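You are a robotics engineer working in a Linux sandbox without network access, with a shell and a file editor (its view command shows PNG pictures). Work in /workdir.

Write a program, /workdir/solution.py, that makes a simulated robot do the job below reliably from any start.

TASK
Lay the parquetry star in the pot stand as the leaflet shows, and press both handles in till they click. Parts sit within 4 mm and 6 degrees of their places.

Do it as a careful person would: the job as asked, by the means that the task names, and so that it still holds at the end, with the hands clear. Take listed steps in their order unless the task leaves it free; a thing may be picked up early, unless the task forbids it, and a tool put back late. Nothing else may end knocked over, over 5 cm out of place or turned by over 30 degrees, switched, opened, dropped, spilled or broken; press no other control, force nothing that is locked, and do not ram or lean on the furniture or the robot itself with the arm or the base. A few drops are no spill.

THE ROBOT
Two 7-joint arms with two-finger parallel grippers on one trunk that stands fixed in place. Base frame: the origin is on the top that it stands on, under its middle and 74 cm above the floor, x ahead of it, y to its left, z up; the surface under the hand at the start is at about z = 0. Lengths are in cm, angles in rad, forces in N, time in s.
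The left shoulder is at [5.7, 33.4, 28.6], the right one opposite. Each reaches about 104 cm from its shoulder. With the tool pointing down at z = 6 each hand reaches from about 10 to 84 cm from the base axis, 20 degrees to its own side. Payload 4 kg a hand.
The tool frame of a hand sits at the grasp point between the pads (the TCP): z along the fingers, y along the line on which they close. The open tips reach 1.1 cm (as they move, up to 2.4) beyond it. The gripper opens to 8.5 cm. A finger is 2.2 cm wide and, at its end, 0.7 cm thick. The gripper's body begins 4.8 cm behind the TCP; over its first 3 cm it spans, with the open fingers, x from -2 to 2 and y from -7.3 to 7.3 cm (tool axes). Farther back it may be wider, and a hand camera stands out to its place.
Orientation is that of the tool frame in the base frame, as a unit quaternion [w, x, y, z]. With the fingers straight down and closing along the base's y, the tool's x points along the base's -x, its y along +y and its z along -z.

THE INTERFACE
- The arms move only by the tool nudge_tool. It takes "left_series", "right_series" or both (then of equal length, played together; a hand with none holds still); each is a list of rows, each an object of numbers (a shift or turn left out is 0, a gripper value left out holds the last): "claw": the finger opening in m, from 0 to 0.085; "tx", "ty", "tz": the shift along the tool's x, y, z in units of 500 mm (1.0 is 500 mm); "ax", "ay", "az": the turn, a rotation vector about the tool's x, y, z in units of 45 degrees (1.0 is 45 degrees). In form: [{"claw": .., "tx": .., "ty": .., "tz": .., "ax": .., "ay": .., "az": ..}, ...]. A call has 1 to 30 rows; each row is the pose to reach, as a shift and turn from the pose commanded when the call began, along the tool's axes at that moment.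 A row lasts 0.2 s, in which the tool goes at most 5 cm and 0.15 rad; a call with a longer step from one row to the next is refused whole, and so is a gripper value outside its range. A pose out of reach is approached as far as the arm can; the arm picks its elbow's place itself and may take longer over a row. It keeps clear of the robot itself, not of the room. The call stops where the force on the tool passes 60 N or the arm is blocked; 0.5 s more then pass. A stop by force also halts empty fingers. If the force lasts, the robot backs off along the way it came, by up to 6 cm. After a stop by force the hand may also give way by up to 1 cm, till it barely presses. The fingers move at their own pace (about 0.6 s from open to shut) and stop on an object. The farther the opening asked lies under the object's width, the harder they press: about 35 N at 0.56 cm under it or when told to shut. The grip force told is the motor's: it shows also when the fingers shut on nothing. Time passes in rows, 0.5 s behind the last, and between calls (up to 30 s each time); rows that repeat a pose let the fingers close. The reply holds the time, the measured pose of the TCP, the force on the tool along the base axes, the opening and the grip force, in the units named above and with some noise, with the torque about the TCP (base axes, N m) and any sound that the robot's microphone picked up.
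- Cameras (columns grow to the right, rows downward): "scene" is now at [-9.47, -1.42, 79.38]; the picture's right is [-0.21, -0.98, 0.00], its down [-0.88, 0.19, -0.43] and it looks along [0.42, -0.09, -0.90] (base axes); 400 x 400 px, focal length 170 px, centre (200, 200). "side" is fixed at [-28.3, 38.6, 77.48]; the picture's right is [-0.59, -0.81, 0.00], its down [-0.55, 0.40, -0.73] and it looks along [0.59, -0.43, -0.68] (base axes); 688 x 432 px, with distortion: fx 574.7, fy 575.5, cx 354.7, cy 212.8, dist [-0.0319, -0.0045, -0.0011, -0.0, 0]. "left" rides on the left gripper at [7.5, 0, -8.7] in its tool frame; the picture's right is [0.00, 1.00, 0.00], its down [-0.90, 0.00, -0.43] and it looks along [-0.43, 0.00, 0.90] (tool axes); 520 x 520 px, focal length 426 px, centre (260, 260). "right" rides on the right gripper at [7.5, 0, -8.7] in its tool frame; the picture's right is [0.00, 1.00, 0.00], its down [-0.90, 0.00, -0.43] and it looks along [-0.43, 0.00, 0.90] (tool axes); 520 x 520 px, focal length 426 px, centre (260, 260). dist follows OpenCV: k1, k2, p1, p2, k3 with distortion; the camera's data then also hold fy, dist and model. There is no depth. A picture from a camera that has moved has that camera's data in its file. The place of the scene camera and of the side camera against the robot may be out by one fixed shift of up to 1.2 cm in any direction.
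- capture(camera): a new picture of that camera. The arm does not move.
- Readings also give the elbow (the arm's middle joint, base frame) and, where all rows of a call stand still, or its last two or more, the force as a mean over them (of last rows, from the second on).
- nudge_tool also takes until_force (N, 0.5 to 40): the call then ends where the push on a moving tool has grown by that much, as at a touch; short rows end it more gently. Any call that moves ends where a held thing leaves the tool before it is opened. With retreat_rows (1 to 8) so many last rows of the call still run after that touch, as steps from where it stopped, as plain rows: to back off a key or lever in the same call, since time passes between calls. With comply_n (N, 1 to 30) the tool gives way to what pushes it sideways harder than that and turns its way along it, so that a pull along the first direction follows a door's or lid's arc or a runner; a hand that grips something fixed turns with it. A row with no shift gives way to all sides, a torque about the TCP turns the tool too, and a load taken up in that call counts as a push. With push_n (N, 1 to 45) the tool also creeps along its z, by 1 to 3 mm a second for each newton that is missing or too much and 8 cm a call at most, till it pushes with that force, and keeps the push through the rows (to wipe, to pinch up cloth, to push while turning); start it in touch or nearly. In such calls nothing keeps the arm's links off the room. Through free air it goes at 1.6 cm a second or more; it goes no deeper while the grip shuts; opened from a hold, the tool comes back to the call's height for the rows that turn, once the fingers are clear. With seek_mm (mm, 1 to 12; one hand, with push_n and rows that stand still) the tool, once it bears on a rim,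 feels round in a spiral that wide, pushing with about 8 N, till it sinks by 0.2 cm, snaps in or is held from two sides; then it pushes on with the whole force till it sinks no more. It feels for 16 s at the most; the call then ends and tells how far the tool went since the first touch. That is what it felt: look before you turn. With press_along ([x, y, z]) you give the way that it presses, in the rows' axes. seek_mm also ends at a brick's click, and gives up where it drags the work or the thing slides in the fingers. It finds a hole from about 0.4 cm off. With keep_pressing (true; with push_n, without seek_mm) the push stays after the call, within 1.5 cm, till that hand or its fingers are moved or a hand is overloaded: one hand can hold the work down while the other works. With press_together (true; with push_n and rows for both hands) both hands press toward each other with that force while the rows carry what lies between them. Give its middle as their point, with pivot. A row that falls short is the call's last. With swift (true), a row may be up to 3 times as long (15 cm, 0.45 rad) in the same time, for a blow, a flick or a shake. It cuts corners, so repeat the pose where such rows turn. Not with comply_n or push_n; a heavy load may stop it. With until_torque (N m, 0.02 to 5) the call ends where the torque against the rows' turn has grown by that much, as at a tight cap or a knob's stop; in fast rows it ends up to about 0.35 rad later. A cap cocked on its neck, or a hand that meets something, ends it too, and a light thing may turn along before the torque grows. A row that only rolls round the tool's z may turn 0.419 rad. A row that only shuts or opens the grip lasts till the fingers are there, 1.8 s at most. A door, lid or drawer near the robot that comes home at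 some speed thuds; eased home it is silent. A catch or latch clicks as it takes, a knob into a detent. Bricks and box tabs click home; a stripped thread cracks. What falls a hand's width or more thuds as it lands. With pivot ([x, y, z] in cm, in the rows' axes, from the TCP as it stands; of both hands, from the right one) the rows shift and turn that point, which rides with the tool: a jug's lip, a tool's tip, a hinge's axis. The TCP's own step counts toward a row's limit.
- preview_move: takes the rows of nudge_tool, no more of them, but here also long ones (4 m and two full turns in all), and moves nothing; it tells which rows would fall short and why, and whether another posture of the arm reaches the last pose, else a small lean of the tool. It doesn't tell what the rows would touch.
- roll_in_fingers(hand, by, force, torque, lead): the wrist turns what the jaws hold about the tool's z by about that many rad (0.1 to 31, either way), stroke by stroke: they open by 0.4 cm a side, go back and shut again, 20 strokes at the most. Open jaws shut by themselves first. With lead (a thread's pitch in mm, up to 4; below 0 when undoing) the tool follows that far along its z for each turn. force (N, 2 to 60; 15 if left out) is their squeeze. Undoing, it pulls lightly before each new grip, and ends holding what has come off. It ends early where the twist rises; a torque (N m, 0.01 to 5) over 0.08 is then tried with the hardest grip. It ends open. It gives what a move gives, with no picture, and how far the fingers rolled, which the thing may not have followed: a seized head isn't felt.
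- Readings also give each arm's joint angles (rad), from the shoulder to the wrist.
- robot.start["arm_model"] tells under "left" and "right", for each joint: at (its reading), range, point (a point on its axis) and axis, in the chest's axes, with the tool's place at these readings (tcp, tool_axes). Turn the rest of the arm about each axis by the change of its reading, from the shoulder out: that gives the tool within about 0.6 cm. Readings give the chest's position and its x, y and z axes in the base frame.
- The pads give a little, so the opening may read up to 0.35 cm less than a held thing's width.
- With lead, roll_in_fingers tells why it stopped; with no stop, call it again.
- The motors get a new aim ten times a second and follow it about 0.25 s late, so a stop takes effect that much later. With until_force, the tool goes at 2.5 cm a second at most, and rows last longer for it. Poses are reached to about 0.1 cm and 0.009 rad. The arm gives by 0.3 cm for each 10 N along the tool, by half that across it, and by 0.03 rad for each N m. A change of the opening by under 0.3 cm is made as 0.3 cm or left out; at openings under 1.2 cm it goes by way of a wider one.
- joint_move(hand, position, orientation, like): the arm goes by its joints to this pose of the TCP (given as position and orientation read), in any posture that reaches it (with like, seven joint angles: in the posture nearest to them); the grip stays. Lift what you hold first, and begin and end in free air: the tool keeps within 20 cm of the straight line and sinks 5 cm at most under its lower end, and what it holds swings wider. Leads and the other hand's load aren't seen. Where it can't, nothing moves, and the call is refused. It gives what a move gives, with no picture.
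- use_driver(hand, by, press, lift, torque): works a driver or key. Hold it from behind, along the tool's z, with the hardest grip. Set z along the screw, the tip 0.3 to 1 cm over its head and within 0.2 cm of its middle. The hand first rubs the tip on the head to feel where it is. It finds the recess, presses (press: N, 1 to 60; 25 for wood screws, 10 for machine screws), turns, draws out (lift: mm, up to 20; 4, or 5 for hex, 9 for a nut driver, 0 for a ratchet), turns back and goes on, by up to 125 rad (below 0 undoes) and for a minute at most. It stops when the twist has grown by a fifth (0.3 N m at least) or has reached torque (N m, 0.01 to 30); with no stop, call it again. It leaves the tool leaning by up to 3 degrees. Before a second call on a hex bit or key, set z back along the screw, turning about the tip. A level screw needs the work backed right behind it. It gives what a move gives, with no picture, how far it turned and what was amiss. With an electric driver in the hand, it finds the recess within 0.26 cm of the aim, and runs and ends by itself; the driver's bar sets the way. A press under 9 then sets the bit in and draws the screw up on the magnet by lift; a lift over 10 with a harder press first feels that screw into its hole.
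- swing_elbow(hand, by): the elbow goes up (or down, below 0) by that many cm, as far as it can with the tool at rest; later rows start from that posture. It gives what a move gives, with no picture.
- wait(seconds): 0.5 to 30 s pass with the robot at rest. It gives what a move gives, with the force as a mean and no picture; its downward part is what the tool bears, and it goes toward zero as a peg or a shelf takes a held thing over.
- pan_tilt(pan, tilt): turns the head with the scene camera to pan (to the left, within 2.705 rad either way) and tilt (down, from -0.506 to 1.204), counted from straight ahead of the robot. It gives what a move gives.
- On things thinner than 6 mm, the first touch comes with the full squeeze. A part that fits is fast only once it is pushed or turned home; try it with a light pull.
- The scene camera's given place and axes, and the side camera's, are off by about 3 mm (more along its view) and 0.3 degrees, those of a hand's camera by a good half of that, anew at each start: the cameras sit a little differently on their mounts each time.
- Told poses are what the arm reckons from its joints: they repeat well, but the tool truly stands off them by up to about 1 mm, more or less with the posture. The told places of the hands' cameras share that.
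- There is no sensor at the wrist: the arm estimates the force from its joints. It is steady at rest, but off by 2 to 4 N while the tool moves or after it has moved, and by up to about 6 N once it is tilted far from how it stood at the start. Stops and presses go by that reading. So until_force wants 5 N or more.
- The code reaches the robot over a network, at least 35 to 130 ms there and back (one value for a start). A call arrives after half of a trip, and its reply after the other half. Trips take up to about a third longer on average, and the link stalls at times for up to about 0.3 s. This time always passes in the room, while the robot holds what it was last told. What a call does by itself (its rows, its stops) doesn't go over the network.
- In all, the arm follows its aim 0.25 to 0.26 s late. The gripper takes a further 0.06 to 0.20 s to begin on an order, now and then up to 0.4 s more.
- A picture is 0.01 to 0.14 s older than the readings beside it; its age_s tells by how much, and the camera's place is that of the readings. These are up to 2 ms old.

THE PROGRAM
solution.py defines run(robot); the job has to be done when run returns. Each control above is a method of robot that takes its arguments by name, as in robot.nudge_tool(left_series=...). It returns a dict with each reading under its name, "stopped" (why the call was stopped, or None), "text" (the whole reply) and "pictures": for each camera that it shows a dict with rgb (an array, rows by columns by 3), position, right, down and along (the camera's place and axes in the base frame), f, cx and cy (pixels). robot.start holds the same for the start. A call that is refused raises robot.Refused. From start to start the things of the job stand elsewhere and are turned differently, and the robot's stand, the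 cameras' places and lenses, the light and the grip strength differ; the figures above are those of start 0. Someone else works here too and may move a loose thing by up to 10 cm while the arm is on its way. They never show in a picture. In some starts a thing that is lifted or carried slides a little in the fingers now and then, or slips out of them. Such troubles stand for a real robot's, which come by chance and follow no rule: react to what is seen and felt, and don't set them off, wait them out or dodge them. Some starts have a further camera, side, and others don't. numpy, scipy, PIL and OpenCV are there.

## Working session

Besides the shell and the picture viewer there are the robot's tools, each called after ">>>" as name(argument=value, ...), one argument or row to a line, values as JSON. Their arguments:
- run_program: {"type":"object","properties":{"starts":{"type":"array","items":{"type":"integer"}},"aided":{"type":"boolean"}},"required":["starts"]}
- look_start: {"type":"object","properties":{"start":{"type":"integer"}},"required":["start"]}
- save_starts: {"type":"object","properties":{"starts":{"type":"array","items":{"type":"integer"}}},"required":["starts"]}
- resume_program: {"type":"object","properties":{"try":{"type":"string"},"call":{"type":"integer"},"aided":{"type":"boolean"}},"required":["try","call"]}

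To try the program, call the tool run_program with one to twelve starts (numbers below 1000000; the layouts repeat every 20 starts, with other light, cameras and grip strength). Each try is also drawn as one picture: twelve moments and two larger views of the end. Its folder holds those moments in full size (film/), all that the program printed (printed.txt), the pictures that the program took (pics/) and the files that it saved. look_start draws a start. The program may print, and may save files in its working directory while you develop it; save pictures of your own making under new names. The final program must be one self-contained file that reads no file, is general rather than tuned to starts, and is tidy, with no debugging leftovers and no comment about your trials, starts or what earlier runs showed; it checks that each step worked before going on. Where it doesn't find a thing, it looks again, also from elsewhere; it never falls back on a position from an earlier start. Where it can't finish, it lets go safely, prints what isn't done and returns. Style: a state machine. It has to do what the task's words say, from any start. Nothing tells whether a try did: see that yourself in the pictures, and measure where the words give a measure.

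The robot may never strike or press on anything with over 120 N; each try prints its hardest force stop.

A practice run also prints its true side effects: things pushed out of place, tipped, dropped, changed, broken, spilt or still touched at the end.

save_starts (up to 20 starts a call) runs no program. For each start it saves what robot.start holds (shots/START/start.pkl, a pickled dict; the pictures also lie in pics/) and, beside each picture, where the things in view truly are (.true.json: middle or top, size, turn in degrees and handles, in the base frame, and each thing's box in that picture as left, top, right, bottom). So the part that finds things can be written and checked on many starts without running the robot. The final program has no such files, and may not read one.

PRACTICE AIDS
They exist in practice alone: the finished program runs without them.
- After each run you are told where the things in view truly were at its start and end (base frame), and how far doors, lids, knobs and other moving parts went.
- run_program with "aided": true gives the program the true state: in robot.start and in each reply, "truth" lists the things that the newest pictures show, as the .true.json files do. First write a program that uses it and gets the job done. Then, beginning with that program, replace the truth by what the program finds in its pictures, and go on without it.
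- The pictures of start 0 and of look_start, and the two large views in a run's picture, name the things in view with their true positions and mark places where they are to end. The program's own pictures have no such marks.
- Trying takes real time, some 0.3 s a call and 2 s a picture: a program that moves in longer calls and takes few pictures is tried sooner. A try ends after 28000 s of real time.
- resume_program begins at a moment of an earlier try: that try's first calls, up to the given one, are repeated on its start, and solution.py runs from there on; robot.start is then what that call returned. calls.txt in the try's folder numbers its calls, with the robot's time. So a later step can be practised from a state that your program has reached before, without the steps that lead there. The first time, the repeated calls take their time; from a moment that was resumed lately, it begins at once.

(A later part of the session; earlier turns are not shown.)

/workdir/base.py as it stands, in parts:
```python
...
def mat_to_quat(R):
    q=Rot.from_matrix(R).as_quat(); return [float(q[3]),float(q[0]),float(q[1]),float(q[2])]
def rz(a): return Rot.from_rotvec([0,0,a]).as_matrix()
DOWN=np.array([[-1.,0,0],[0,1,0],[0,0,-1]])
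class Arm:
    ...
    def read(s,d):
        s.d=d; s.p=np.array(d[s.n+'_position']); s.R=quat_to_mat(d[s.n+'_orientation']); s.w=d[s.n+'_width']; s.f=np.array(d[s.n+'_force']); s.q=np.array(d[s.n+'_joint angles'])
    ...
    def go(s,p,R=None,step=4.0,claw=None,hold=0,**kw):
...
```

```bash
cd /workdir && ls runs/003_start0 runs/003_start0/pics; head -48 runs/003_start0/printed.txt | cut -c1-260; grep -E "^right go|^\[" runs/003_start0/printed.txt | cut -c1-200; head -5 runs/003_start0/calls.txt | cut -c1-300
```

```text
runs/003_start0:
calls.txt
film
film.png
pics
printed.txt
solution.py

runs/003_start0/pics:
000_left.json
000_left.png
000_right.json
000_right.png
000_scene.json
000_scene.png
000_side.json
000_side.png
002_right.json
002_right.png
004_right.json
004_right.png
007_right.json
007_right.png
009_right.json
009_right.png
013_right.json
013_right.png
015_right.json
015_right.png
022_right.json
022_right.png
029_right.json
029_right.png
036_right.json
036_right.png
043_right.json
043_right.png
050_right.json
050_right.png
057_right.json
057_right.png
064_right.json
064_right.png
071_right.json
071_right.png
['Refused', 'start']
right go [30 -5 25] -> [29.92 -5.06 24.99] rot err [ 0.    -0.004  0.   ] w 8.52 f [2.5 1.4 0.1] q [ 0.433  0.244 -0.531  1.81   0.14   1.121  2.133] t 1.7 None []
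time_s: 1.7
left_position: [40.07, 22.53, 30.18]
left_orientation: [0.001, 0.0, 1.0, 0.0]
left_force: [0.0, 0.0, -0.1]
left_wrist_torque: [-0.01, 0.02, 0.01]
left_width: 8.52
left_grip_force: 0.1
left_joint angles: [-0.702, 0.515, -1.506, 1.707, 0.522, 1.421, 2.262]
left_elbow: [20.69, 46.89, 65.51]
right_position: [29.92, -5.06, 24.99]
right_orientation: [0.002, 0.0, 1.0, 0.0]
right_force: [2.5, 1.4, 0.1]
right_wrist_torque: [-0.12, 0.49, -0.15]
right_width: 8.52
right_grip_force: 0.1
right_joint angles: [0.433, 0.244, -0.531, 1.81, 0.14, 1.121, 2.133]
right_elbow: [15.21, -29.41, 69.5]
right joints allow a turn about the tool's z of: [5.411, -2.094]
chest position: [-0.0, 0.0, 28.59]
chest axes: [[1.0, 0.0, 0.0], [0.0, 1.0, 0.0], [0.0, 0.0, 1.0]]
head pan, tilt: [-0.215, 1.121]
dict_keys(['stopped', 'text', 'time_s', 'left_position', 'left_orientation', 'left_force', 'left_wrist_torque', 'left_width', 'left_grip_force', 'left_joint angles', 'left_elbow', 'right_position', 'right_orientation', 'right_force', 'right_wrist_torque', 'rig
taken
dict_keys(['stopped', 'text', 'taken', 'pictures'])
right go [32 -5 14] -> [31.96 -5.05 13.95] rot err [0. 0. 0.] w 8.52 f [0.8 1.3 0. ] q [ 0.469  0.445 -0.473  1.96   0.278  0.799  2.046] t 3.1 None []
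right go [ 32 -14   8] -> [ 32.02 -13.94   8.  ] rot err [ 0.    -0.002  0.   ] w 8.52 f [1.1 1.7 0.4] q [ 0.333  0.469 -0.387  2.217  0.358  0.513  2.147] t 5.1 None []
right go [ 32 -22   7] -> [ 32.   -21.92   6.93] rot err [ 0.004 -0.002  0.   ] w 8.52 f [0.7 2.2 0.6] q [ 0.096  0.447 -0.386  2.349  0.419  0.405  2.309] t 6.3 None []
right go [ 29.  -47.8  12. ] -> [ 29.05 -47.82  12.03] rot err [ 0.002 -0.004  0.   ] w 8.52 f [0.7 2.7 0.1] q [-1.361  0.435 -1.005  2.297  0.59   0.688  3.065] t 8.6 None []
right go [ 29.  -47.8   6. ] -> [ 28.96 -47.83   6.02] rot err [-0.002 -0.002  0.   ] w 8.52 f [0.9 2.  0.3] q [-1.161  0.576 -0.785  2.375  0.906  0.511  2.768] t 10.3 None []
right go [ 32 -36   9] -> [ 31.96 -36.01   9.06] rot err [-0.006 -0.002  0.002] w 8.52 f [ 0.2  1.4 -0.2] q [-0.803  0.478 -0.899  2.377  0.733  0.578  2.461] t 11.8 None []
every row is in reach
every row is in reach
right go [ 32 -36  20] -> [ 32.07 -36.02  20.04] rot err [-0.002 -0.004  0.   ] w 8.52 f [ 0.7  0.4 -0.2] q [-1.316  0.25  -1.381  2.182  0.309  0.93   2.896] t 13.1 None []
right go [30 -5 20] -> [30.   -4.98 19.99] rot err [-0.002 -0.002  0.   ] w 8.52 f [ 0.5  1.  -0.5] q [ 0.12   0.461 -1.025  1.892  0.457  1.045  1.805] t 15.4 None []
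right go [32 -5  6] -> [32.   -5.05  6.  ] rot err [ 0.    -0.002  0.   ] w 8.52 f [ 0.4  1.9 -0.2] q [ 0.302  0.71  -0.75   2.037  0.768  0.696  1.587] t 17.4 None []
right go [32.  -5.   4.6] -> [31.99 -4.99  4.58] rot err [0. 0. 0.] w 8.52 f [0.8 0.9 1.1] q [ 0.326  0.737 -0.717  2.046  0.803  0.661  1.557] t 18.2 None []
right go [32.  -5.   1.5] -> [32.01 -5.04  3.01] rot err [ 0.    -0.002  0.   ] w 8.52 f [0.1 1.6 1.3] q [ 0.353  0.764 -0.677  2.056  0.843  0.62   1.524] t 21.6 stopped in row 14 (right hand): the force on the tool changed by as much as was asked; the comman
time_s: 21.6
left_position: [40.07, 22.53, 30.18]
left_orientation: [0.001, 0.0, 1.0, 0.0]
left_force: [0.0, 0.1, 0.0]
left_wrist_torque: [-0.03, 0.0, 0.02]
left_width: 8.52
left_grip_force: 0.1
left_joint angles: [-0.702, 0.515, -1.506, 1.707, 0.522, 1.421, 2.262]
left_elbow: [20.72, 46.9, 65.49]
['Refused', 'start']
right go [30 -5 25] -> [29.92 -5.06 24.99] rot err [ 0.    -0.004  0.   ] w 8.52 f [2.5 1.4 0.1] q [ 0.433  0.244 -0.531  1.81   0.14   1.121  2.133] t 1.7 None []
right go [32 -5 14] -> [31.96 -5.05 13.95] rot err [0. 0. 0.] w 8.52 f [0.8 1.3 0. ] q [ 0.469  0.445 -0.473  1.96   0.278  0.799  2.046] t 3.1 None []
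right go [ 32 -14   8] -> [ 32.02 -13.94   8.  ] rot err [ 0.    -0.002  0.   ] w 8.52 f [1.1 1.7 0.4] q [ 0.333  0.469 -0.387  2.217  0.358  0.513  2.147] t 5.1 None []
right go [ 32 -22   7] -> [ 32.   -21.92   6.93] rot err [ 0.004 -0.002  0.   ] w 8.52 f [0.7 2.2 0.6] q [ 0.096  0.447 -0.386  2.349  0.419  0.405  2.309] t 6.3 None []
right go [ 29.  -47.8  12. ] -> [ 29.05 -47.82  12.03] rot err [ 0.002 -0.004  0.   ] w 8.52 f [0.7 2.7 0.1] q [-1.361  0.435 -1.005  2.297  0.59   0.688  3.065] t 8.6 None []
right go [ 29.  -47.8   6. ] -> [ 28.96 -47.83   6.02] rot err [-0.002 -0.002  0.   ] w 8.52 f [0.9 2.  0.3] q [-1.161  0.576 -0.785  2.375  0.906  0.511  2.768] t 10.3 None []
right go [ 32 -36   9] -> [ 31.96 -36.01   9.06] rot err [-0.006 -0.002  0.002] w 8.52 f [ 0.2  1.4 -0.2] q [-0.803  0.478 -0.899  2.377  0.733  0.578  2.461] t 11.8 None []
right go [ 32 -36  20] -> [ 32.07 -36.02  20.04] rot err [-0.002 -0.004  0.   ] w 8.52 f [ 0.7  0.4 -0.2] q [-1.316  0.25  -1.381  2.182  0.309  0.93   2.896] t 13.1 None []
right go [30 -5 20] -> [30.   -4.98 19.99] rot err [-0.002 -0.002  0.   ] w 8.52 f [ 0.5  1.  -0.5] q [ 0.12   0.461 -1.025  1.892  0.457  1.045  1.805] t 15.4 None []
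right go [32 -5  6] -> [32.   -5.05  6.  ] rot err [ 0.    -0.002  0.   ] w 8.52 f [ 0.4  1.9 -0.2] q [ 0.302  0.71  -0.75   2.037  0.768  0.696  1.587] t 17.4 None []
right go [32.  -5.   4.6] -> [31.99 -4.99  4.58] rot err [0. 0. 0.] w 8.52 f [0.8 0.9 1.1] q [ 0.326  0.737 -0.717  2.046  0.803  0.661  1.557] t 18.2 None []
right go [32.  -5.   1.5] -> [32.01 -5.04  3.01] rot err [ 0.    -0.002  0.   ] w 8.52 f [0.1 1.6 1.3] q [ 0.353  0.764 -0.677  2.056  0.843  0.62   1.524] t 21.6 stopped in row 14 (right hand): the f
[32.01, -5.04, 3.01] [0.0, 1.9, 1.1]
right go [32 -5  6] -> [32.07 -4.96  5.99] rot err [ 0.002 -0.004  0.   ] w 8.52 f [ 1.6  1.6 -0.5] q [ 0.305  0.71  -0.75   2.037  0.771  0.695  1.583] t 23.4 None []
right go [32 -5  6] -> [32.03 -5.    5.97] rot err [ 0.002 -0.002  0.   ] w 7.0 f [1.8 2.5 0. ] q [ 0.304  0.712 -0.75   2.037  0.77   0.696  1.585] t 25.1 None []
right go [32.  -5.   4.6] -> [31.97 -4.97  4.57] rot err [0. 0. 0.] w 7.0 f [-0.2  1.8  1.3] q [ 0.326  0.738 -0.719  2.044  0.801  0.665  1.559] t 26.0 None []
right go [32.  -5.   1.5] -> [32.03 -4.99  3.52] rot err [0. 0. 0.] w 7.04 f [-0.4  0.3  1.8] q [ 0.342  0.756 -0.693  2.049  0.829  0.637  1.536] t 28.6 stopped in row 10 (right hand): the force on t
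[32.03, -4.98, 3.52] [-0.6, 0.2, 1.6]
right go [32 -5  6] -> [31.96 -5.06  6.01] rot err [0. 0. 0.] w 7.0 f [ 1.1  1.6 -0.5] q [ 0.302  0.71  -0.754  2.037  0.768  0.698  1.585] t 30.6 None []
right go [32 -5  6] -> [31.95 -5.06  5.99] rot err [0. 0. 0.] w 5.53 f [ 1.   1.6 -0.6] q [ 0.302  0.71  -0.752  2.037  0.768  0.698  1.587] t 32.3 None []
right go [32.  -5.   4.6] -> [31.97 -5.03  4.6 ] rot err [0. 0. 0.] w 5.53 f [-0.8  1.5  1.2] q [ 0.325  0.737 -0.719  2.046  0.803  0.663  1.557] t 33.2 None []
right go [32.  -5.   1.5] -> [32.02 -5.    3.9 ] rot err [0. 0. 0.] w 5.53 f [-0.3  1.8  2.4] q [ 0.337  0.749 -0.703  2.047  0.82   0.646  1.543] t 35.2 stopped in row 7 (right hand): the force on th
[32.03, -4.98, 3.91] [-0.3, 1.8, 1.8]
right go [32 -5  6] -> [31.96 -5.04  6.02] rot err [ 0.    -0.002  0.   ] w 5.53 f [ 1.4  0.7 -0.1] q [ 0.304  0.71  -0.752  2.037  0.77   0.7    1.585] t 37.0 None []
right go [32 -5  6] -> [31.97 -5.04  6.04] rot err [ 0.    -0.002  0.   ] w 4.52 f [ 1.5  0.9 -0.2] q [ 0.302  0.71  -0.754  2.035  0.768  0.7    1.585] t 38.5 None []
right go [32.  -5.   4.6] -> [31.95 -4.97  4.57] rot err [0. 0. 0.] w 4.52 f [0.7 2.  0.5] q [ 0.328  0.737 -0.719  2.046  0.805  0.663  1.553] t 39.4 None []
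right go [32.  -5.   1.5] -> [31.96 -4.96  4.08] rot err [0. 0. 0.] w 4.52 f [0.9 1.1 1.1] q [ 0.335  0.745 -0.707  2.049  0.817  0.651  1.543] t 41.3 stopped in row 7 (right hand): the force on the t
[31.97, -4.97, 4.08] [0.7, 1.1, 0.6]
right go [32 -5  6] -> [32.01 -5.05  5.99] rot err [ 0.    -0.002  0.   ] w 4.52 f [-0.3  2.  -0.7] q [ 0.302  0.712 -0.752  2.037  0.771  0.698  1.583] t 43.1 None []
right go [32 -5  6] -> [32.   -5.07  5.99] rot err [ 0.    -0.002  0.   ] w 3.6 f [-0.2  2.  -0.9] q [ 0.302  0.712 -0.752  2.037  0.771  0.698  1.585] t 44.7 None []
right go [32.  -5.   4.6] -> [31.96 -5.02  4.59] rot err [-0.002  0.     0.   ] w 3.6 f [0.8 0.9 0.7] q [ 0.326  0.737 -0.721  2.046  0.805  0.665  1.555] t 45.5 None []
right go [32.  -5.   1.5] -> [31.98 -4.97  4.2 ] rot err [ 0.    -0.002  0.   ] w 3.6 f [1.  0.5 0.7] q [ 0.333  0.744 -0.71   2.047  0.815  0.654  1.546] t 47.1 stopped in row 5 (right hand): the for
[31.98, -4.98, 4.2] [0.9, 0.7, 1.1]
right go [32 -5  6] -> [32.   -5.06  5.97] rot err [0.    0.004 0.   ] w 3.6 f [ 1.1  0.7 -0.7] q [ 0.295  0.716 -0.759  2.033  0.764  0.703  1.593] t 49.1 None []
right go [32 -5  6] -> [31.99 -5.05  5.96] rot err [0.    0.004 0.   ] w 2.52 f [ 0.9  0.6 -0.8] q [ 0.295  0.717 -0.759  2.032  0.764  0.703  1.593] t 50.6 None []
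right go [32.  -5.   4.6] -> [32.02 -5.09  4.63] rot err [0.    0.004 0.   ] w 2.52 f [0.6 0.6 0.9] q [ 0.316  0.74  -0.726  2.042  0.798  0.668  1.567] t 51.5 None []
right go [32.  -5.   1.5] -> [32.07 -5.06  4.32] rot err [0.    0.004 0.   ] w 2.52 f [0.4 0.8 1.2] q [ 0.319  0.747 -0.719  2.042  0.805  0.661  1.56 ] t 53.0 stopped in row 5 (right hand): the force
[32.08, -5.07, 4.32] [0.6, 0.7, 1.5]
right go [32 -5  6] -> [31.94 -5.05  6.02] rot err [-0.002 -0.002  0.   ] w 2.52 f [-0.4  1.7  0.2] q [ 0.304  0.71  -0.754  2.037  0.771  0.702  1.581] t 54.8 None []
right go [32 -5  6] -> [31.93 -5.05  6.02] rot err [-0.002 -0.002  0.   ] w 1.33 f [-0.1  1.8 -0.2] q [ 0.304  0.71  -0.754  2.037  0.77   0.702  1.581] t 56.4 None []
right go [32.  -5.   4.6] -> [31.93 -4.98  4.51] rot err [-0.004 -0.002  0.   ] w 1.33 f [-0.5  1.2  1.2] q [ 0.33   0.738 -0.719  2.044  0.806  0.665  1.55 ] t 57.2 None []
right go [32.  -5.   1.5] -> [31.91 -4.95  4.34] rot err [-0.002 -0.002  0.   ] w 1.33 f [-1.   0.5  2.1] q [ 0.333  0.742 -0.714  2.046  0.812  0.66   1.545] t 58.6 stopped in row 4 (right hand): the
[31.92, -4.96, 4.34] [-0.8, 0.5, 2.0]
right go [32 -5  6] -> [31.98 -5.08  5.99] rot err [0.    0.004 0.   ] w 1.33 f [-0.9  1.8  0.5] q [ 0.293  0.716 -0.759  2.033  0.766  0.702  1.592] t 60.5 None []
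right go [32 -5  6] -> [31.98 -5.08  5.99] rot err [0.    0.004 0.   ] w 0.0 f [-1.   1.6  0.5] q [ 0.293  0.716 -0.759  2.033  0.766  0.702  1.592] t 62.1 None []
right go [32.  -5.   4.6] -> [32.06 -5.05  4.56] rot err [0.    0.004 0.   ] w 0.0 f [0.2 1.2 1.6] q [ 0.316  0.742 -0.726  2.04   0.799  0.668  1.564] t 62.9 None []
right go [32.  -5.   1.5] -> [32.05 -5.05  4.3 ] rot err [0.    0.004 0.   ] w 0.0 f [0.  1.1 2.1] q [ 0.321  0.745 -0.719  2.044  0.806  0.661  1.559] t 64.5 stopped in row 5 (right hand): the force 
[32.05, -5.05, 4.3] [0.4, 1.3, 2.0]
right go [32 -5  6] -> [32.01 -5.05  6.07] rot err [ 0.    -0.006  0.   ] w 0.0 f [ 0.9  1.1 -0.2] q [ 0.304  0.71  -0.754  2.037  0.773  0.7    1.58 ] t 66.3 None []
1 1.7 s nudge_tool
2 1.8 s capture
3 3.1 s nudge_tool
4 3.2 s capture
5 5.1 s nudge_tool
```

```bash
cd /workdir && cat > mont.py <<'EOF'
import sys,cv2,numpy as np
def mont(files,out,cols=3,scale=1.0):
    ims=[cv2.imread(f) if isinstance(f,str) else f for f in files]
    ims=[cv2.resize(i,None,fx=scale,fy=scale,interpolation=cv2.INTER_CUBIC if scale>1 else cv2.INTER_AREA) for i in ims]
    h=max(i.shape[0] for i in ims); w=max(i.shape[1] for i in ims)
    rows=(len(ims)+cols-1)//cols
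    M=np.zeros((rows*h,cols*w,3),np.uint8)
    for k,i in enumerate(ims): M[k//cols*h:k//cols*h+i.shape[0],k%cols*w:k%cols*w+i.shape[1]]=i
    cv2.imwrite(out,M)
if __name__=='__main__':
    mont(sys.argv[4:],sys.argv[1],int(sys.argv[2]),float(sys.argv[3]))
EOF
cd runs/003_start0/pics; python3 /workdir/mont.py /workdir/v/a.png 3 1.0 002_right.png 004_right.png 007_right.png 009_right.png 013_right.png 050_right.png
```

```text
(no output)
```

View /workdir/v/a.png

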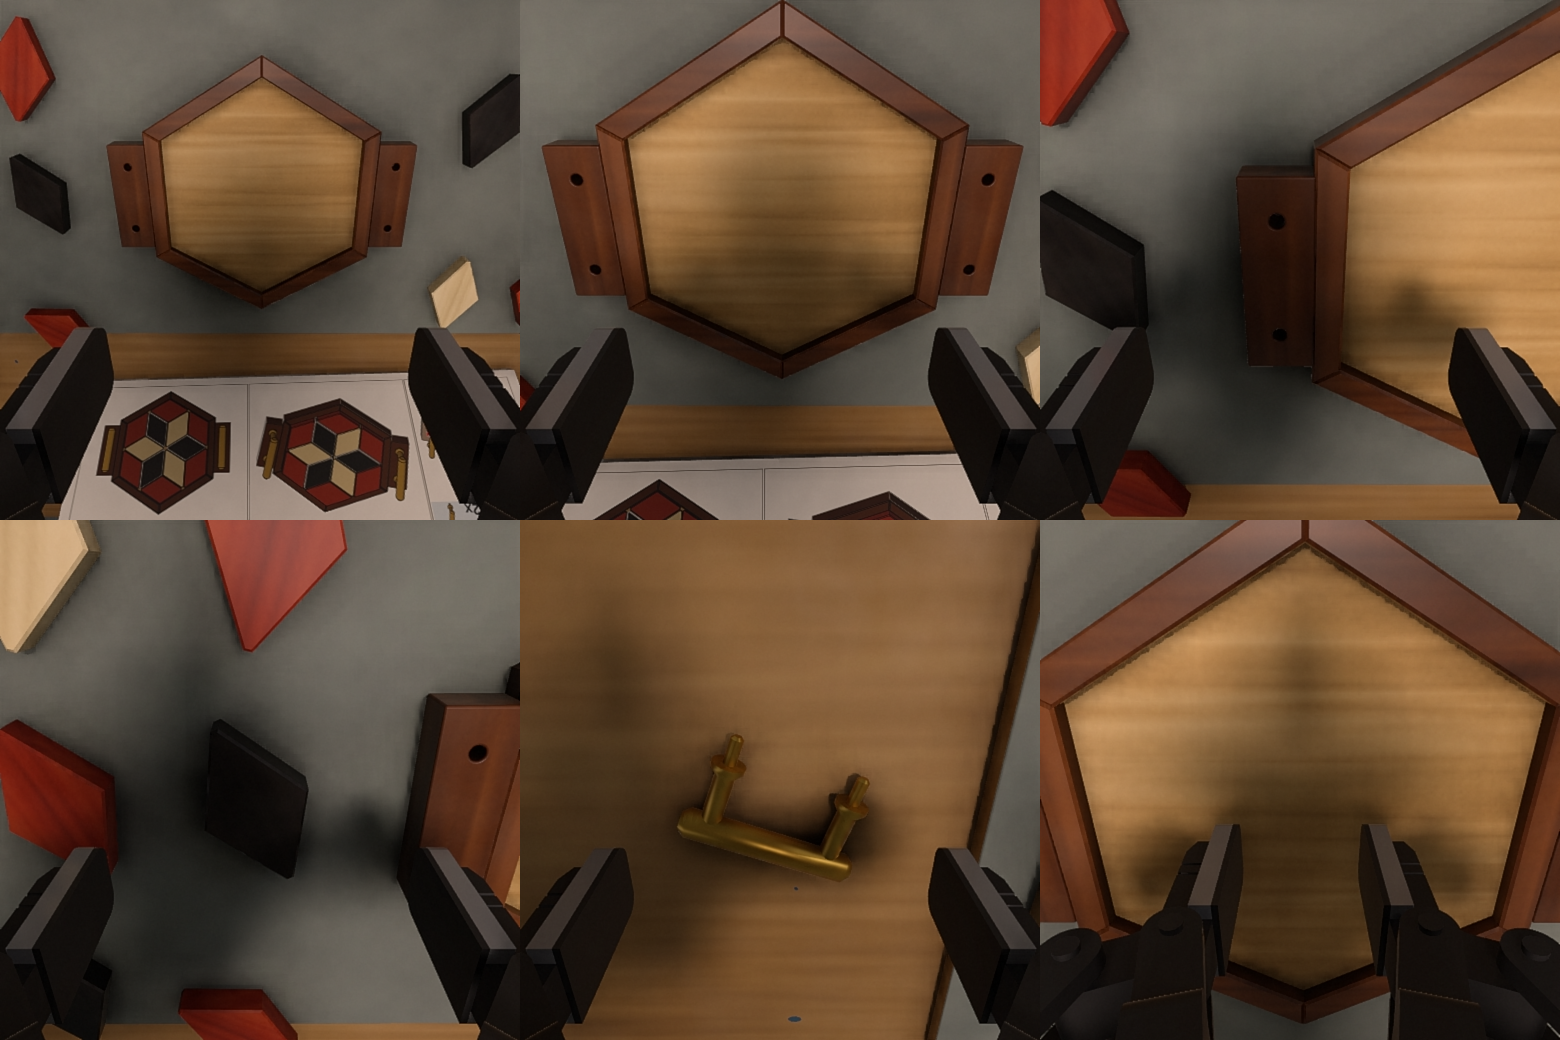

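```bash
cd /workdir && cat > dv.py <<'EOF'
import json,cv2,numpy as np
def load(path):
    if path.endswith('.png'): path=path[:-4]
    c=json.load(open(path+'.json'))
    for k in ('position','right','down','along'): c[k]=np.array(c[k],float)
    c['rgb']=cv2.imread(path+'.png')[...,::-1].copy()
    return c
def proj(c,P):
    d=np.asarray(P,float)-c['position']; z=d@c['along']
    return np.stack([c['cx']+c['f']*(d@c['right'])/z, c['cy']+c['f']*(d@c['down'])/z],-1)
def back(c,uv,z):
    uv=np.asarray(uv,float); r=c['along']+((uv[...,:1]-c['cx'])*c['right']+(uv[...,1:]-c['cy'])*c['down'])/c['f']
    return c['position']+r*((z-c['position'][2])/r[...,2:])
def ortho(c,cx,cy,z,half,res,yaw=0,gamma=1,grid=True):
    n=int(2*half/res); g=(np.arange(n)-n/2+.5)*res
    A,B=np.meshgrid(-g,-g,indexing='ij')
    X=cx+A*np.cos(yaw)-B*np.sin(yaw); Y=cy+A*np.sin(yaw)+B*np.cos(yaw)
    uv=proj(c,np.stack([X,Y,np.full_like(X,z)],-1)).astype(np.float32)-0.5
    im=cv2.remap(c['rgb'],uv[...,0],uv[...,1],cv2.INTER_CUBIC)
    im=(255*(im/255.)**gamma).astype(np.uint8)
    if grid:
        for k in range(-int(half),int(half)+1):
            for j in range(-int(half),int(half)+1):
                cv2.circle(im,(int(n/2-k/res),int(n/2-j/res)),2 if k==j==0 else 1,(0,255,255),-1)
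    return im[...,::-1].copy()
EOF
python3 -c "
from dv import *; from mont import mont
P='runs/003_start0/pics/'
a=ortho(load(P+'013_right'),29.3,-47.8,0.6,4.5,0.012,np.radians(-20),0.6)
b=ortho(load(P+'007_right'),32,-14.8,2.4,4.5,0.012,0,0.5)
c=ortho(load(P+'009_right'),32,-22.1,2.2,4.5,0.012,np.radians(24),0.4)
d=ortho(load(P+'004_right'),32,-5,2.6,11.5,0.0307,0,0.6)
mont([a,b,c,d],'v/a.png',2)
"; cat runs/003_start0/pics/013_right.json
```

```text
{"position": [21.42, -47.83, 14.76], "right": [-0.0023, 1.0, -0.0034], "down": [0.9023, 0.0035, 0.4311], "along": [0.4311, -0.0021, -0.9023], "f": 426.3, "cx": 260.0, "cy": 260.0, "age_s": 0.098}
```

View /workdir/v/a.png

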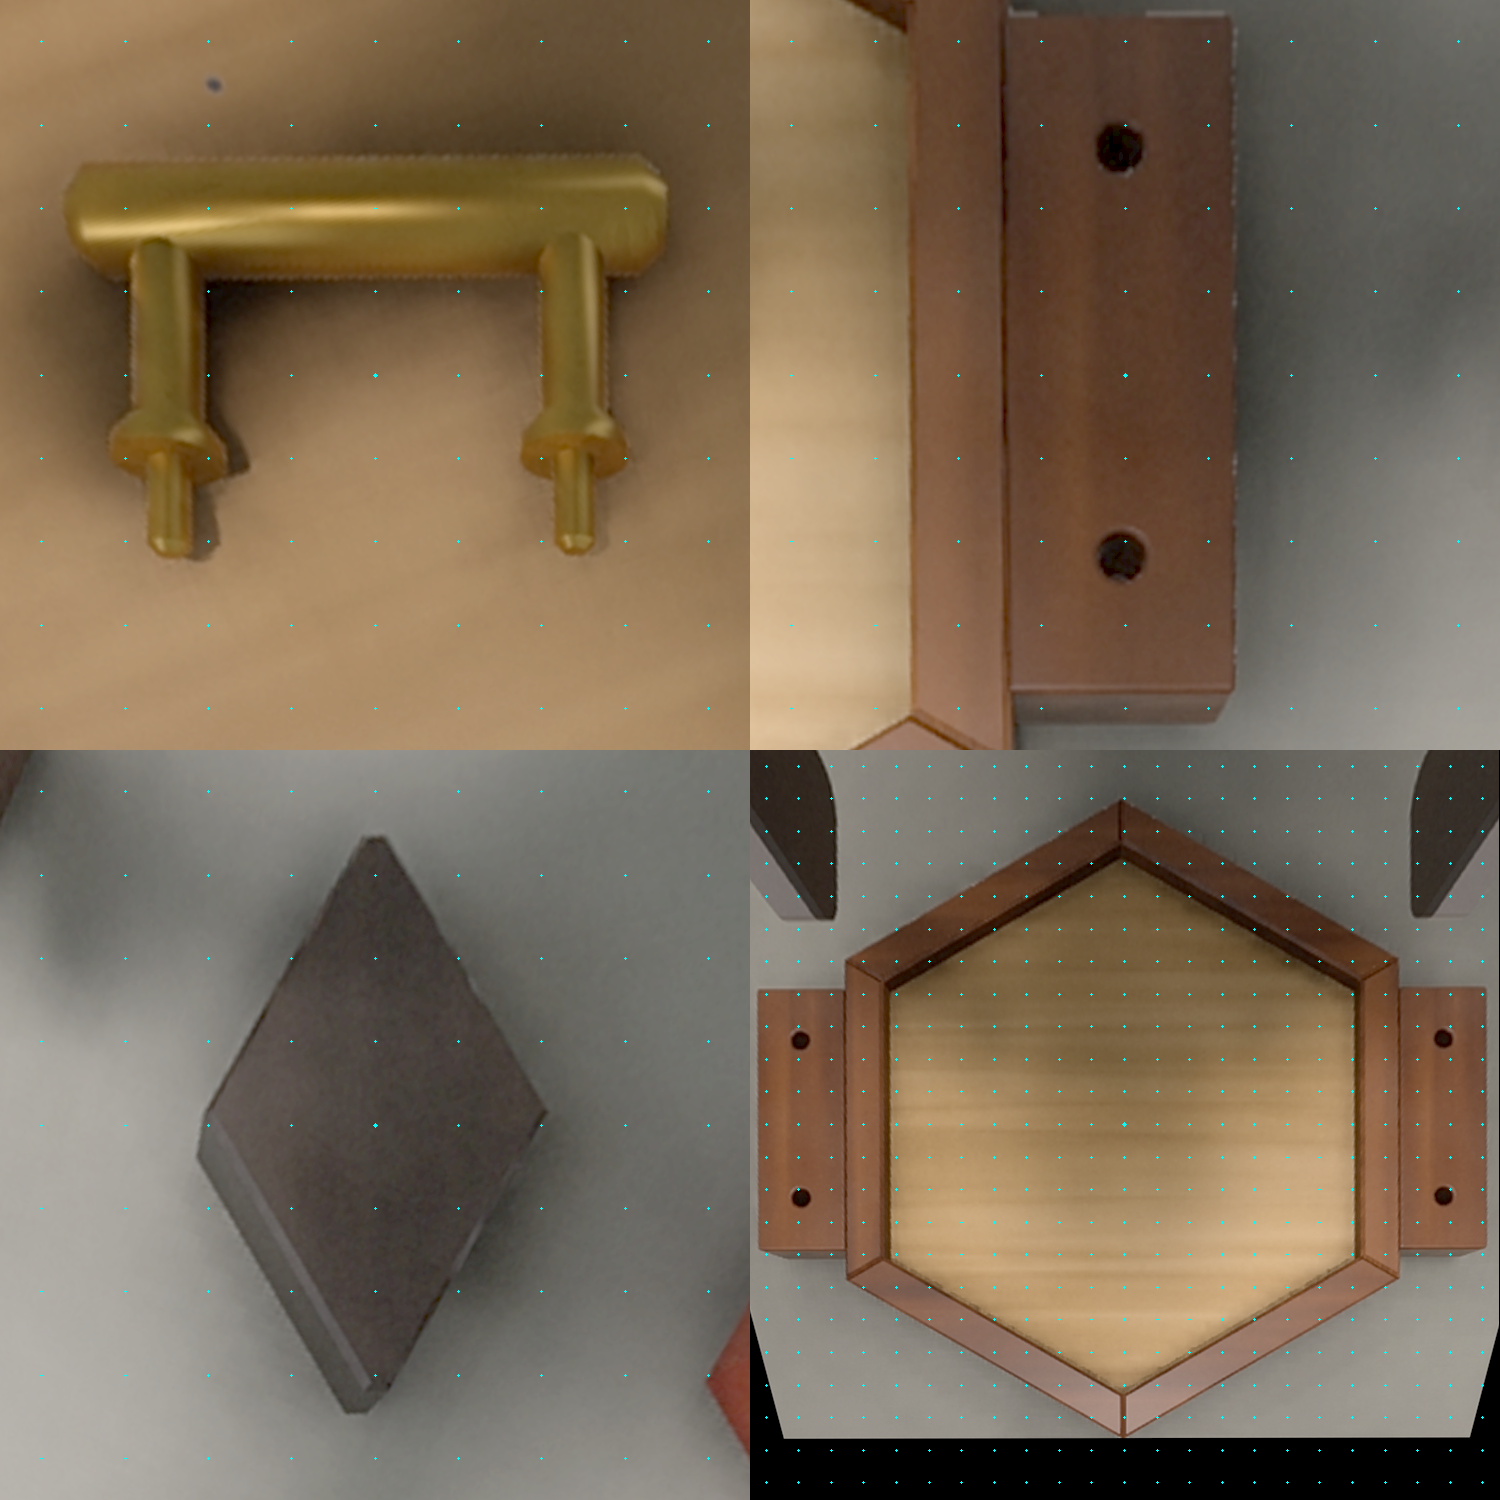

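```bash
cd /workdir && sed -i "s/^        print(s.n,'go'.*/        if getattr(s,'v',0) or d['stopped']: print(s.n,'go',np.round(p,2),'->',s.p,'w',s.w,'f',s.f,'q',s.q,(d['stopped'] or '')[:70])/" base.py && cat >> base.py <<'EOF'
    def jm(s,p,R,like=None):
        kw=dict(like=[float(x) for x in like]) if like is not None else {}
        try:
            d=s.r.joint_move(hand=s.n,position=[float(x) for x in p],orientation=mat_to_quat(R),**kw)
        except s.r.Refused as e:
            print('refused',s.n,p,e); return None
        s.read(d); s.cp=np.array(p,float); s.cR=R
        print(s.n,'jm',np.round(p,2),'->',s.p,'q',s.q,'t',d['time_s'],d['stopped'])
        return d
def rx(a): return Rot.from_rotvec([a,0,0]).as_matrix()
def ry(a): return Rot.from_rotvec([0,a,0]).as_matrix()
EOF
cat base.py > solution.py; cat >> solution.py <<'EOF'
def run(robot):
    R=Arm(robot,'right'); L=Arm(robot,'left')
    R.go([33,-15,22],DOWN)
    # left camera looks at the right hand from the side
    Rl=rx(np.radians(-64))@rz(np.radians(-90))@DOWN
    Rl=rx(np.radians(-90+25.5))@rz(np.radians(-90))@DOWN
    L.go([38,25,35],rz(np.radians(-90))@DOWN)
    L.go([33,22,36],Rl)
    robot.capture(camera='left'); print(R.p,R.R.round(3))
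    R.go([33,-15,22],rz(np.radians(-90))@DOWN); robot.capture(camera='left')
    R.go([33,-15,22],rz(np.radians(-90))@DOWN,claw=3.5,hold=3); robot.capture(camera='left')
    R.go([33,-15,22],rz(np.radians(-180+.1))@DOWN); robot.capture(camera='left')
    R.go([33,-15,22],rz(np.radians(-90))@DOWN,claw=8.5)
    L.go([38,25,35],rz(np.radians(-90))@DOWN)
    for p in ([18,-29,5],[23,-29,5],[26,-29,5],[18,22,5],[10,28,10],[10,0,10]):
        d=robot.preview_move(right_series=R.rows(p,R.cR,step=8)); print(p,{k:v for k,v in d.items()})
    R.go([35,-30,30]); R.jm([22,-60,30],rz(np.radians(-150))@DOWN,like=[-1.0,0.2,0,2.0,0,0.9,1.5])
    robot.capture(camera='scene')
    L.go([33,0,20]); 
    for p in ([18.2,-28.7,4],[18.2,-21.5,4],[18.2,-31.5,4],[18.2,-38.7,4],[14,-28.7,4]):
      for yaw in (-150,-90,-30):
        d=robot.preview_move(left_series=L.rows(p,rz(np.radians(yaw))@DOWN,step=8)); print(p,yaw,d['text'])
    L.v=1
    L.go([18.2,-28.7,12],rz(np.radians(-150))@DOWN)
    robot.capture(camera='scene'); robot.capture(camera='side'); robot.capture(camera='left')
EOF
```

```text
(no output)
```

>>> run_program(
  starts=[17],
)

```text
start 17: the program ran to its end; ended at 36 s after 41 calls; force stops 0; side effects: none; picture: runs/004_start17/film.png
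truly, at the start (base frame, cm): cream diamond middle [35.2, 38.2, 0.7], turned -178.0 degrees; black diamond middle [22.7, 25.7, 1.6], turned 32.0 degrees; cream diamond middle [23.2, -23.7, 1.6], turned -14.0 degrees; black diamond middle [32.0, -17.1, 1.6], turned 24.0 degrees; cream diamond middle [40.8, 16.5, 1.6], turned -8.0 degrees; black diamond middle [43.0, -24.0, 1.6], turned -92.0 degrees; red diamond middle [32.0, 17.1, 1.6], turned 24.0 degrees; red diamond middle [17.9, 3.7, 1.4], turned -79.0 degrees; red diamond middle [42.5, 24.7, 1.6], turned 156.0 degrees; red diamond middle [23.2, -16.5, 1.6], turned -14.0 degrees; red diamond middle [40.8, -16.5, 1.6], turned -8.0 degrees; red diamond middle [32.0, -24.3, 1.6], turned 24.0 degrees; bar handle middle [32.0, 31.2, 3.5], turned -90.0 degrees; bar handle middle [31.5, -36.3, 0.9], turned -89.0 degrees; parquetry leaflet middle [60.6, -0.2, 13.3], turned -89.0 degrees; pot stand middle [32.0, 0.0, 1.8], turned -90.0 degrees
truly, at the end (base frame, cm): cream diamond middle [35.2, 38.2, 0.7], turned -178.0 degrees; black diamond middle [22.7, 25.7, 1.6], turned 32.0 degrees; cream diamond middle [23.2, -23.7, 1.6], turned -14.0 degrees; black diamond middle [32.0, -17.1, 1.6], turned 24.0 degrees; cream diamond middle [40.8, 16.5, 1.6], turned -8.0 degrees; black diamond middle [43.0, -24.0, 1.6], turned -92.0 degrees; red diamond middle [32.0, 17.1, 1.6], turned 24.0 degrees; red diamond middle [17.9, 3.7, 1.4], turned -79.0 degrees; red diamond middle [42.5, 24.7, 1.6], turned 156.0 degrees; red diamond middle [23.2, -16.5, 1.6], turned -14.0 degrees; red diamond middle [40.8, -16.5, 1.6], turned -8.0 degrees; red diamond middle [32.0, -24.3, 1.6], turned 24.0 degrees; bar handle middle [32.0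, 31.2, 3.5], turned -90.0 degrees; bar handle middle [31.5, -36.3, 0.9], turned -89.0 degrees; pot stand middle [32.0, 0.0, 1.8], turned -90.0 degrees; parquetry project board middle [32.0, 0.0, 1.2], turned -90.0 degrees
d; no clear posture reaches the last pose from here)', 'pictures': {}}
[10, 0, 10] {'stopped': None, 'text': 'every row is in reach', 'every row is in reach': '', 'pictures': {}}
right jm [ 22 -60  30] -> [ 21.95 -60.02  29.97] q [-1.045  0.037  0.002  1.848 -0.005  1.258  1.576] t 28.0 None
[18.2, -28.7, 4] -150 every row is in reach
[18.2, -28.7, 4] -90 every row is in reach
[18.2, -28.7, 4] -30 left hand would fall short: row 8, 9 (row 8: the arm would meet the robot's body; short by 3.9 cm and 0.105 rad; another posture of the arm reaches the last pose)
[18.2, -21.5, 4] -150 every row is in reach
[18.2, -21.5, 4] -90 every row is in reach
[18.2, -21.5, 4] -30 left hand would fall short: row 8, 9 (row 8: the arm would meet the robot's body; short by 2.0 cm and 0.07 rad; another posture of the arm reaches the last pose)
[18.2, -31.5, 4] -150 every row is in reach
[18.2, -31.5, 4] -90 left hand would fall short: row 5 (row 5: the arm would meet the robot's body; short by 1.8 cm and 0.0 rad; no clear posture reaches the last pose from here; it does with the tool turned by [0.0, 0.262, 0.0] rad about the base axes)
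[18.2, -31.5, 4] -30 left hand would fall short: row 8, 9 (row 8: the arm would meet the robot's body; short by 3.9 cm and 0.105 rad; no clear posture reaches the last pose from here; it does with the tool turned by [-0.227, 0.14, 0.0] rad about the base axes)
[18.2, -38.7, 4] -150 every row is in reach
[18.2, -38.7, 4] -90 every row is in reach
[18.2, -38.7, 4] -30 left hand would fall short: row 7, 8, 9 (row 7: joint 7 at its end (1 is at the shoulder); short by 1.8 cm and 0.052 rad; no clear posture reaches the last pose from here; it does with the tool turned by [-0.454, 0.262, 0.0] rad about the base axes)
[14, -28.7, 4] -150 left hand would fall short: row 9 (row 9: the arm would meet the robot's body; short by 2.2 cm and 0.07 rad; no clear posture reaches the last pose from here; it does with the tool turned by [-0.122, 0.227, 0.0] rad about the base axes)
[14, -28.7, 4] -90 left hand would fall short: row 5 (row 5: the arm would meet the other arm; short by 2.5 cm and 0.0 rad; no clear posture reaches the last pose from here)
[14, -28.7, 4] -30 left hand would fall short: row 7, 8, 9 (row 7: the arm would meet the robot's body; short by 2.4 cm and 0.07 rad; no clear posture reaches the last pose from here)
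left go [ 18.2 -28.7  12. ] -> [ 18.16 -28.6   11.91] w 8.53 f [ 0.  -0.2 -0.7] q [ 1.44   0.925  0.152  1.009 -0.122  1.225 -1.826]
```

```bash
cd /workdir && head -12 runs/004_start17/printed.txt | cut -c1-330; cd runs/004_start17/pics; ls *.png | tr '\n' ' '; python3 /workdir/mont.py /workdir/v/a.png 3 0.9 $(ls *_left.png | sed -n 2,5p) $(ls *_scene.png | tail -1) $(ls *_side.png | tail -1)
```

```text
[ 32.94 -15.06  22.03] [[-1.    -0.     0.002]
 [ 0.     1.     0.002]
 [-0.002  0.002 -1.   ]]
[18, -29, 5] {'stopped': None, 'text': 'right hand would fall short: row 3, 4 (row 3: joint 4 at its end (1 is at the shoulder); short by 3.1 cm and 0.0 rad; no clear posture reaches the last pose from here; it does with the tool turned by [0.0, 0.524, 0.0] rad about the base axes)', 'right hand would fall short': 'row 3, 4 (row
[23, -29, 5] {'stopped': None, 'text': 'right hand would fall short: row 4 (row 4: joint 4 at its end (1 is at the shoulder); short by 6.0 cm and 0.0 rad; no clear posture reaches the last pose from here; it does with the tool turned by [0.0, 0.262, 0.0] rad about the base axes)', 'right hand would fall short': 'row 4 (row 4: jo
[26, -29, 5] {'stopped': None, 'text': 'right hand would fall short: row 3 (row 3: joint 4 at its end (1 is at the shoulder); short by 3.4 cm and 0.0 rad; no clear posture reaches the last pose from here; it does with the tool turned by [0.0, 0.262, 0.0] rad about the base axes)', 'right hand would fall short': 'row 3 (row 3: jo
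[18, 22, 5] {'stopped': None, 'text': 'every row is in reach', 'every row is in reach': '', 'pictures': {}}
[10, 28, 10] {'stopped': None, 'text': 'right hand would fall short: row 7 (row 7: the arm would meet the other arm; short by 7.3 cm and 0.0 rad; no clear posture reaches the last pose from here)', 'right hand would fall short': 'row 7 (row 7: the arm would meet the other arm; short by 7.3 cm and 0.0 rad; no clear posture reache
[10, 0, 10] {'stopped': None, 'text': 'every row is in reach', 'every row is in reach': '', 'pictures': {}}
right jm [ 22 -60  30] -> [ 21.95 -60.02  29.97] q [-1.045  0.037  0.002  1.848 -0.005  1.258  1.576] t 28.0 None
[18.2, -28.7, 4] -150 every row is in reach
[18.2, -28.7, 4] -90 every row is in reach
000_left.png 000_right.png 000_scene.png 000_side.png 005_left.png 007_left.png 010_left.png 012_left.png 025_scene.png 044_scene.png 045_side.png 046_left.png 
```

View /workdir/v/a.png

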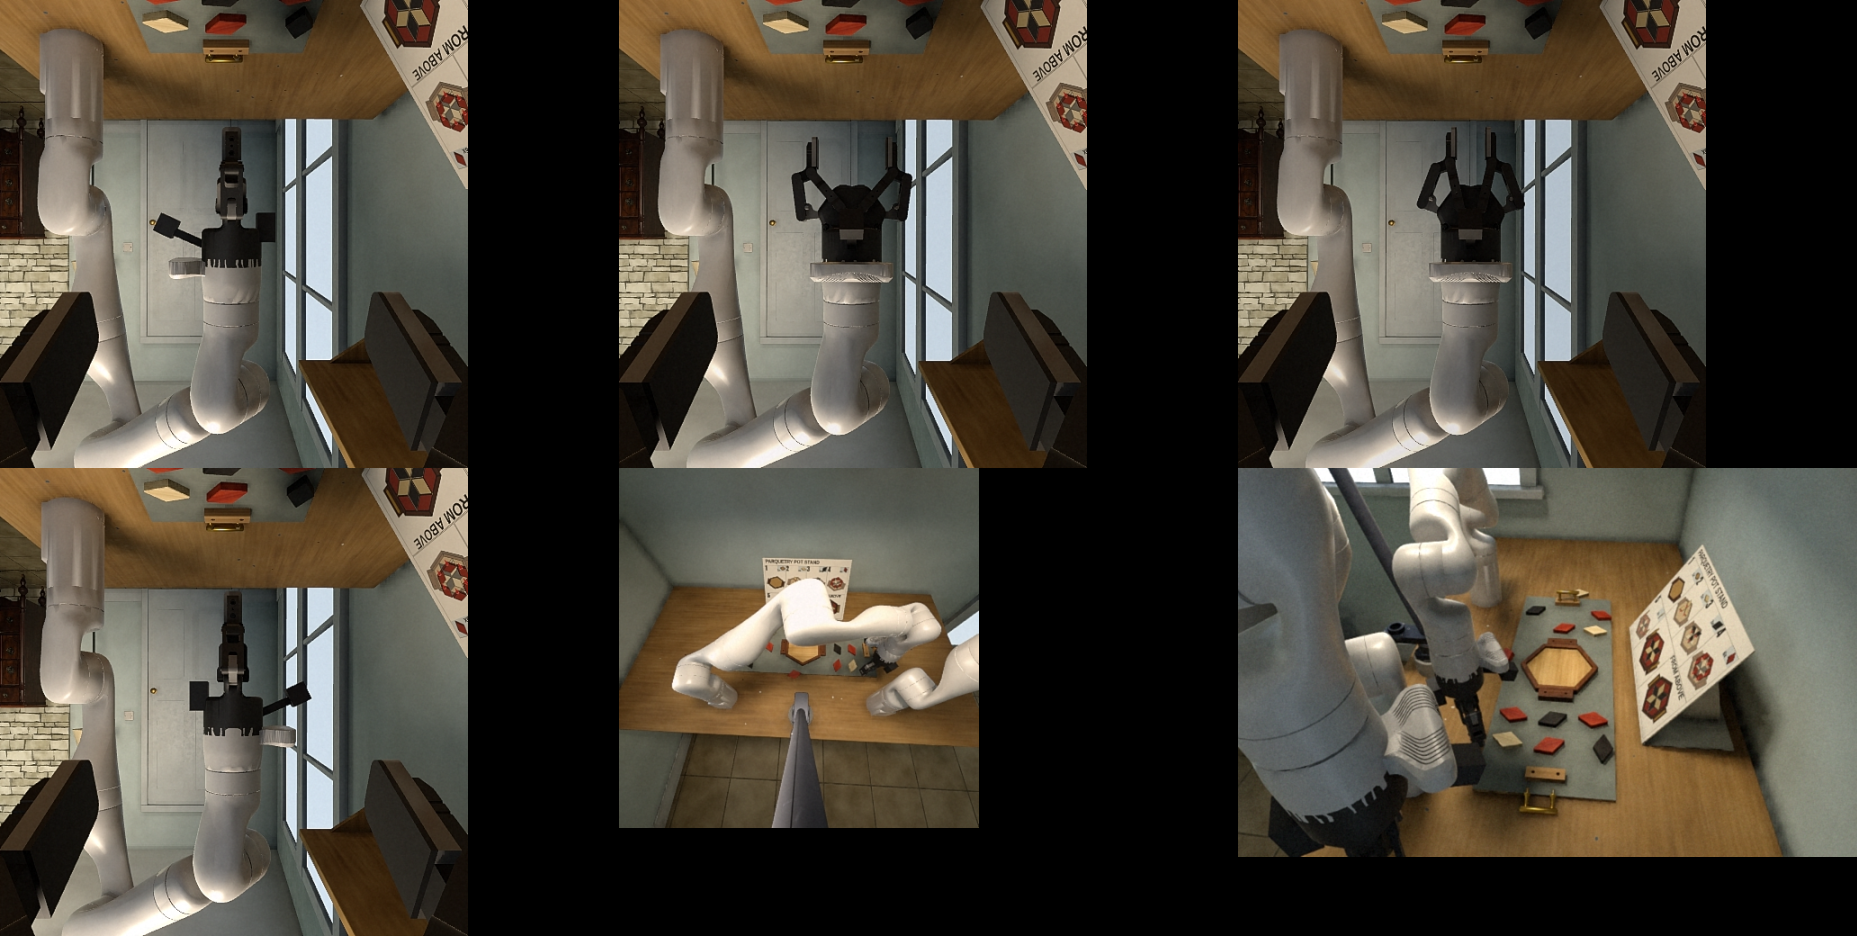

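```bash
cd /workdir && python3 -c "
from dv import *; from mont import mont
P='runs/004_start17/pics/'
out=[]
for n in ('005_left','007_left','010_left'):
    c=load(P+n); res=0.04
    xs=np.arange(-12,12,res); zs=np.arange(-4,24,res)
    X,Z=np.meshgrid(xs,zs[::-1])
    uv=proj(c,np.stack([33+X,-15+0*X,22+Z],-1)).astype(np.float32)-.5
    im=cv2.remap(c['rgb'],uv[...,0],uv[...,1],cv2.INTER_CUBIC)
    im=(255*(im/255.)**0.6).astype(np.uint8)[...,::-1].copy()
    for a in range(-12,12):
        for b in range(-4,24):
            cv2.circle(im,(int((a+12)/res),int((24-b)/res)),2 if a%5==0 and b%5==0 else 1,(0,0,255) if a%5==0 and b%5==0 else (255,255,0),-1)
    out.append(im)
mont(out,'v/a.png',3,0.85)
"
```

```text
(no output)
```

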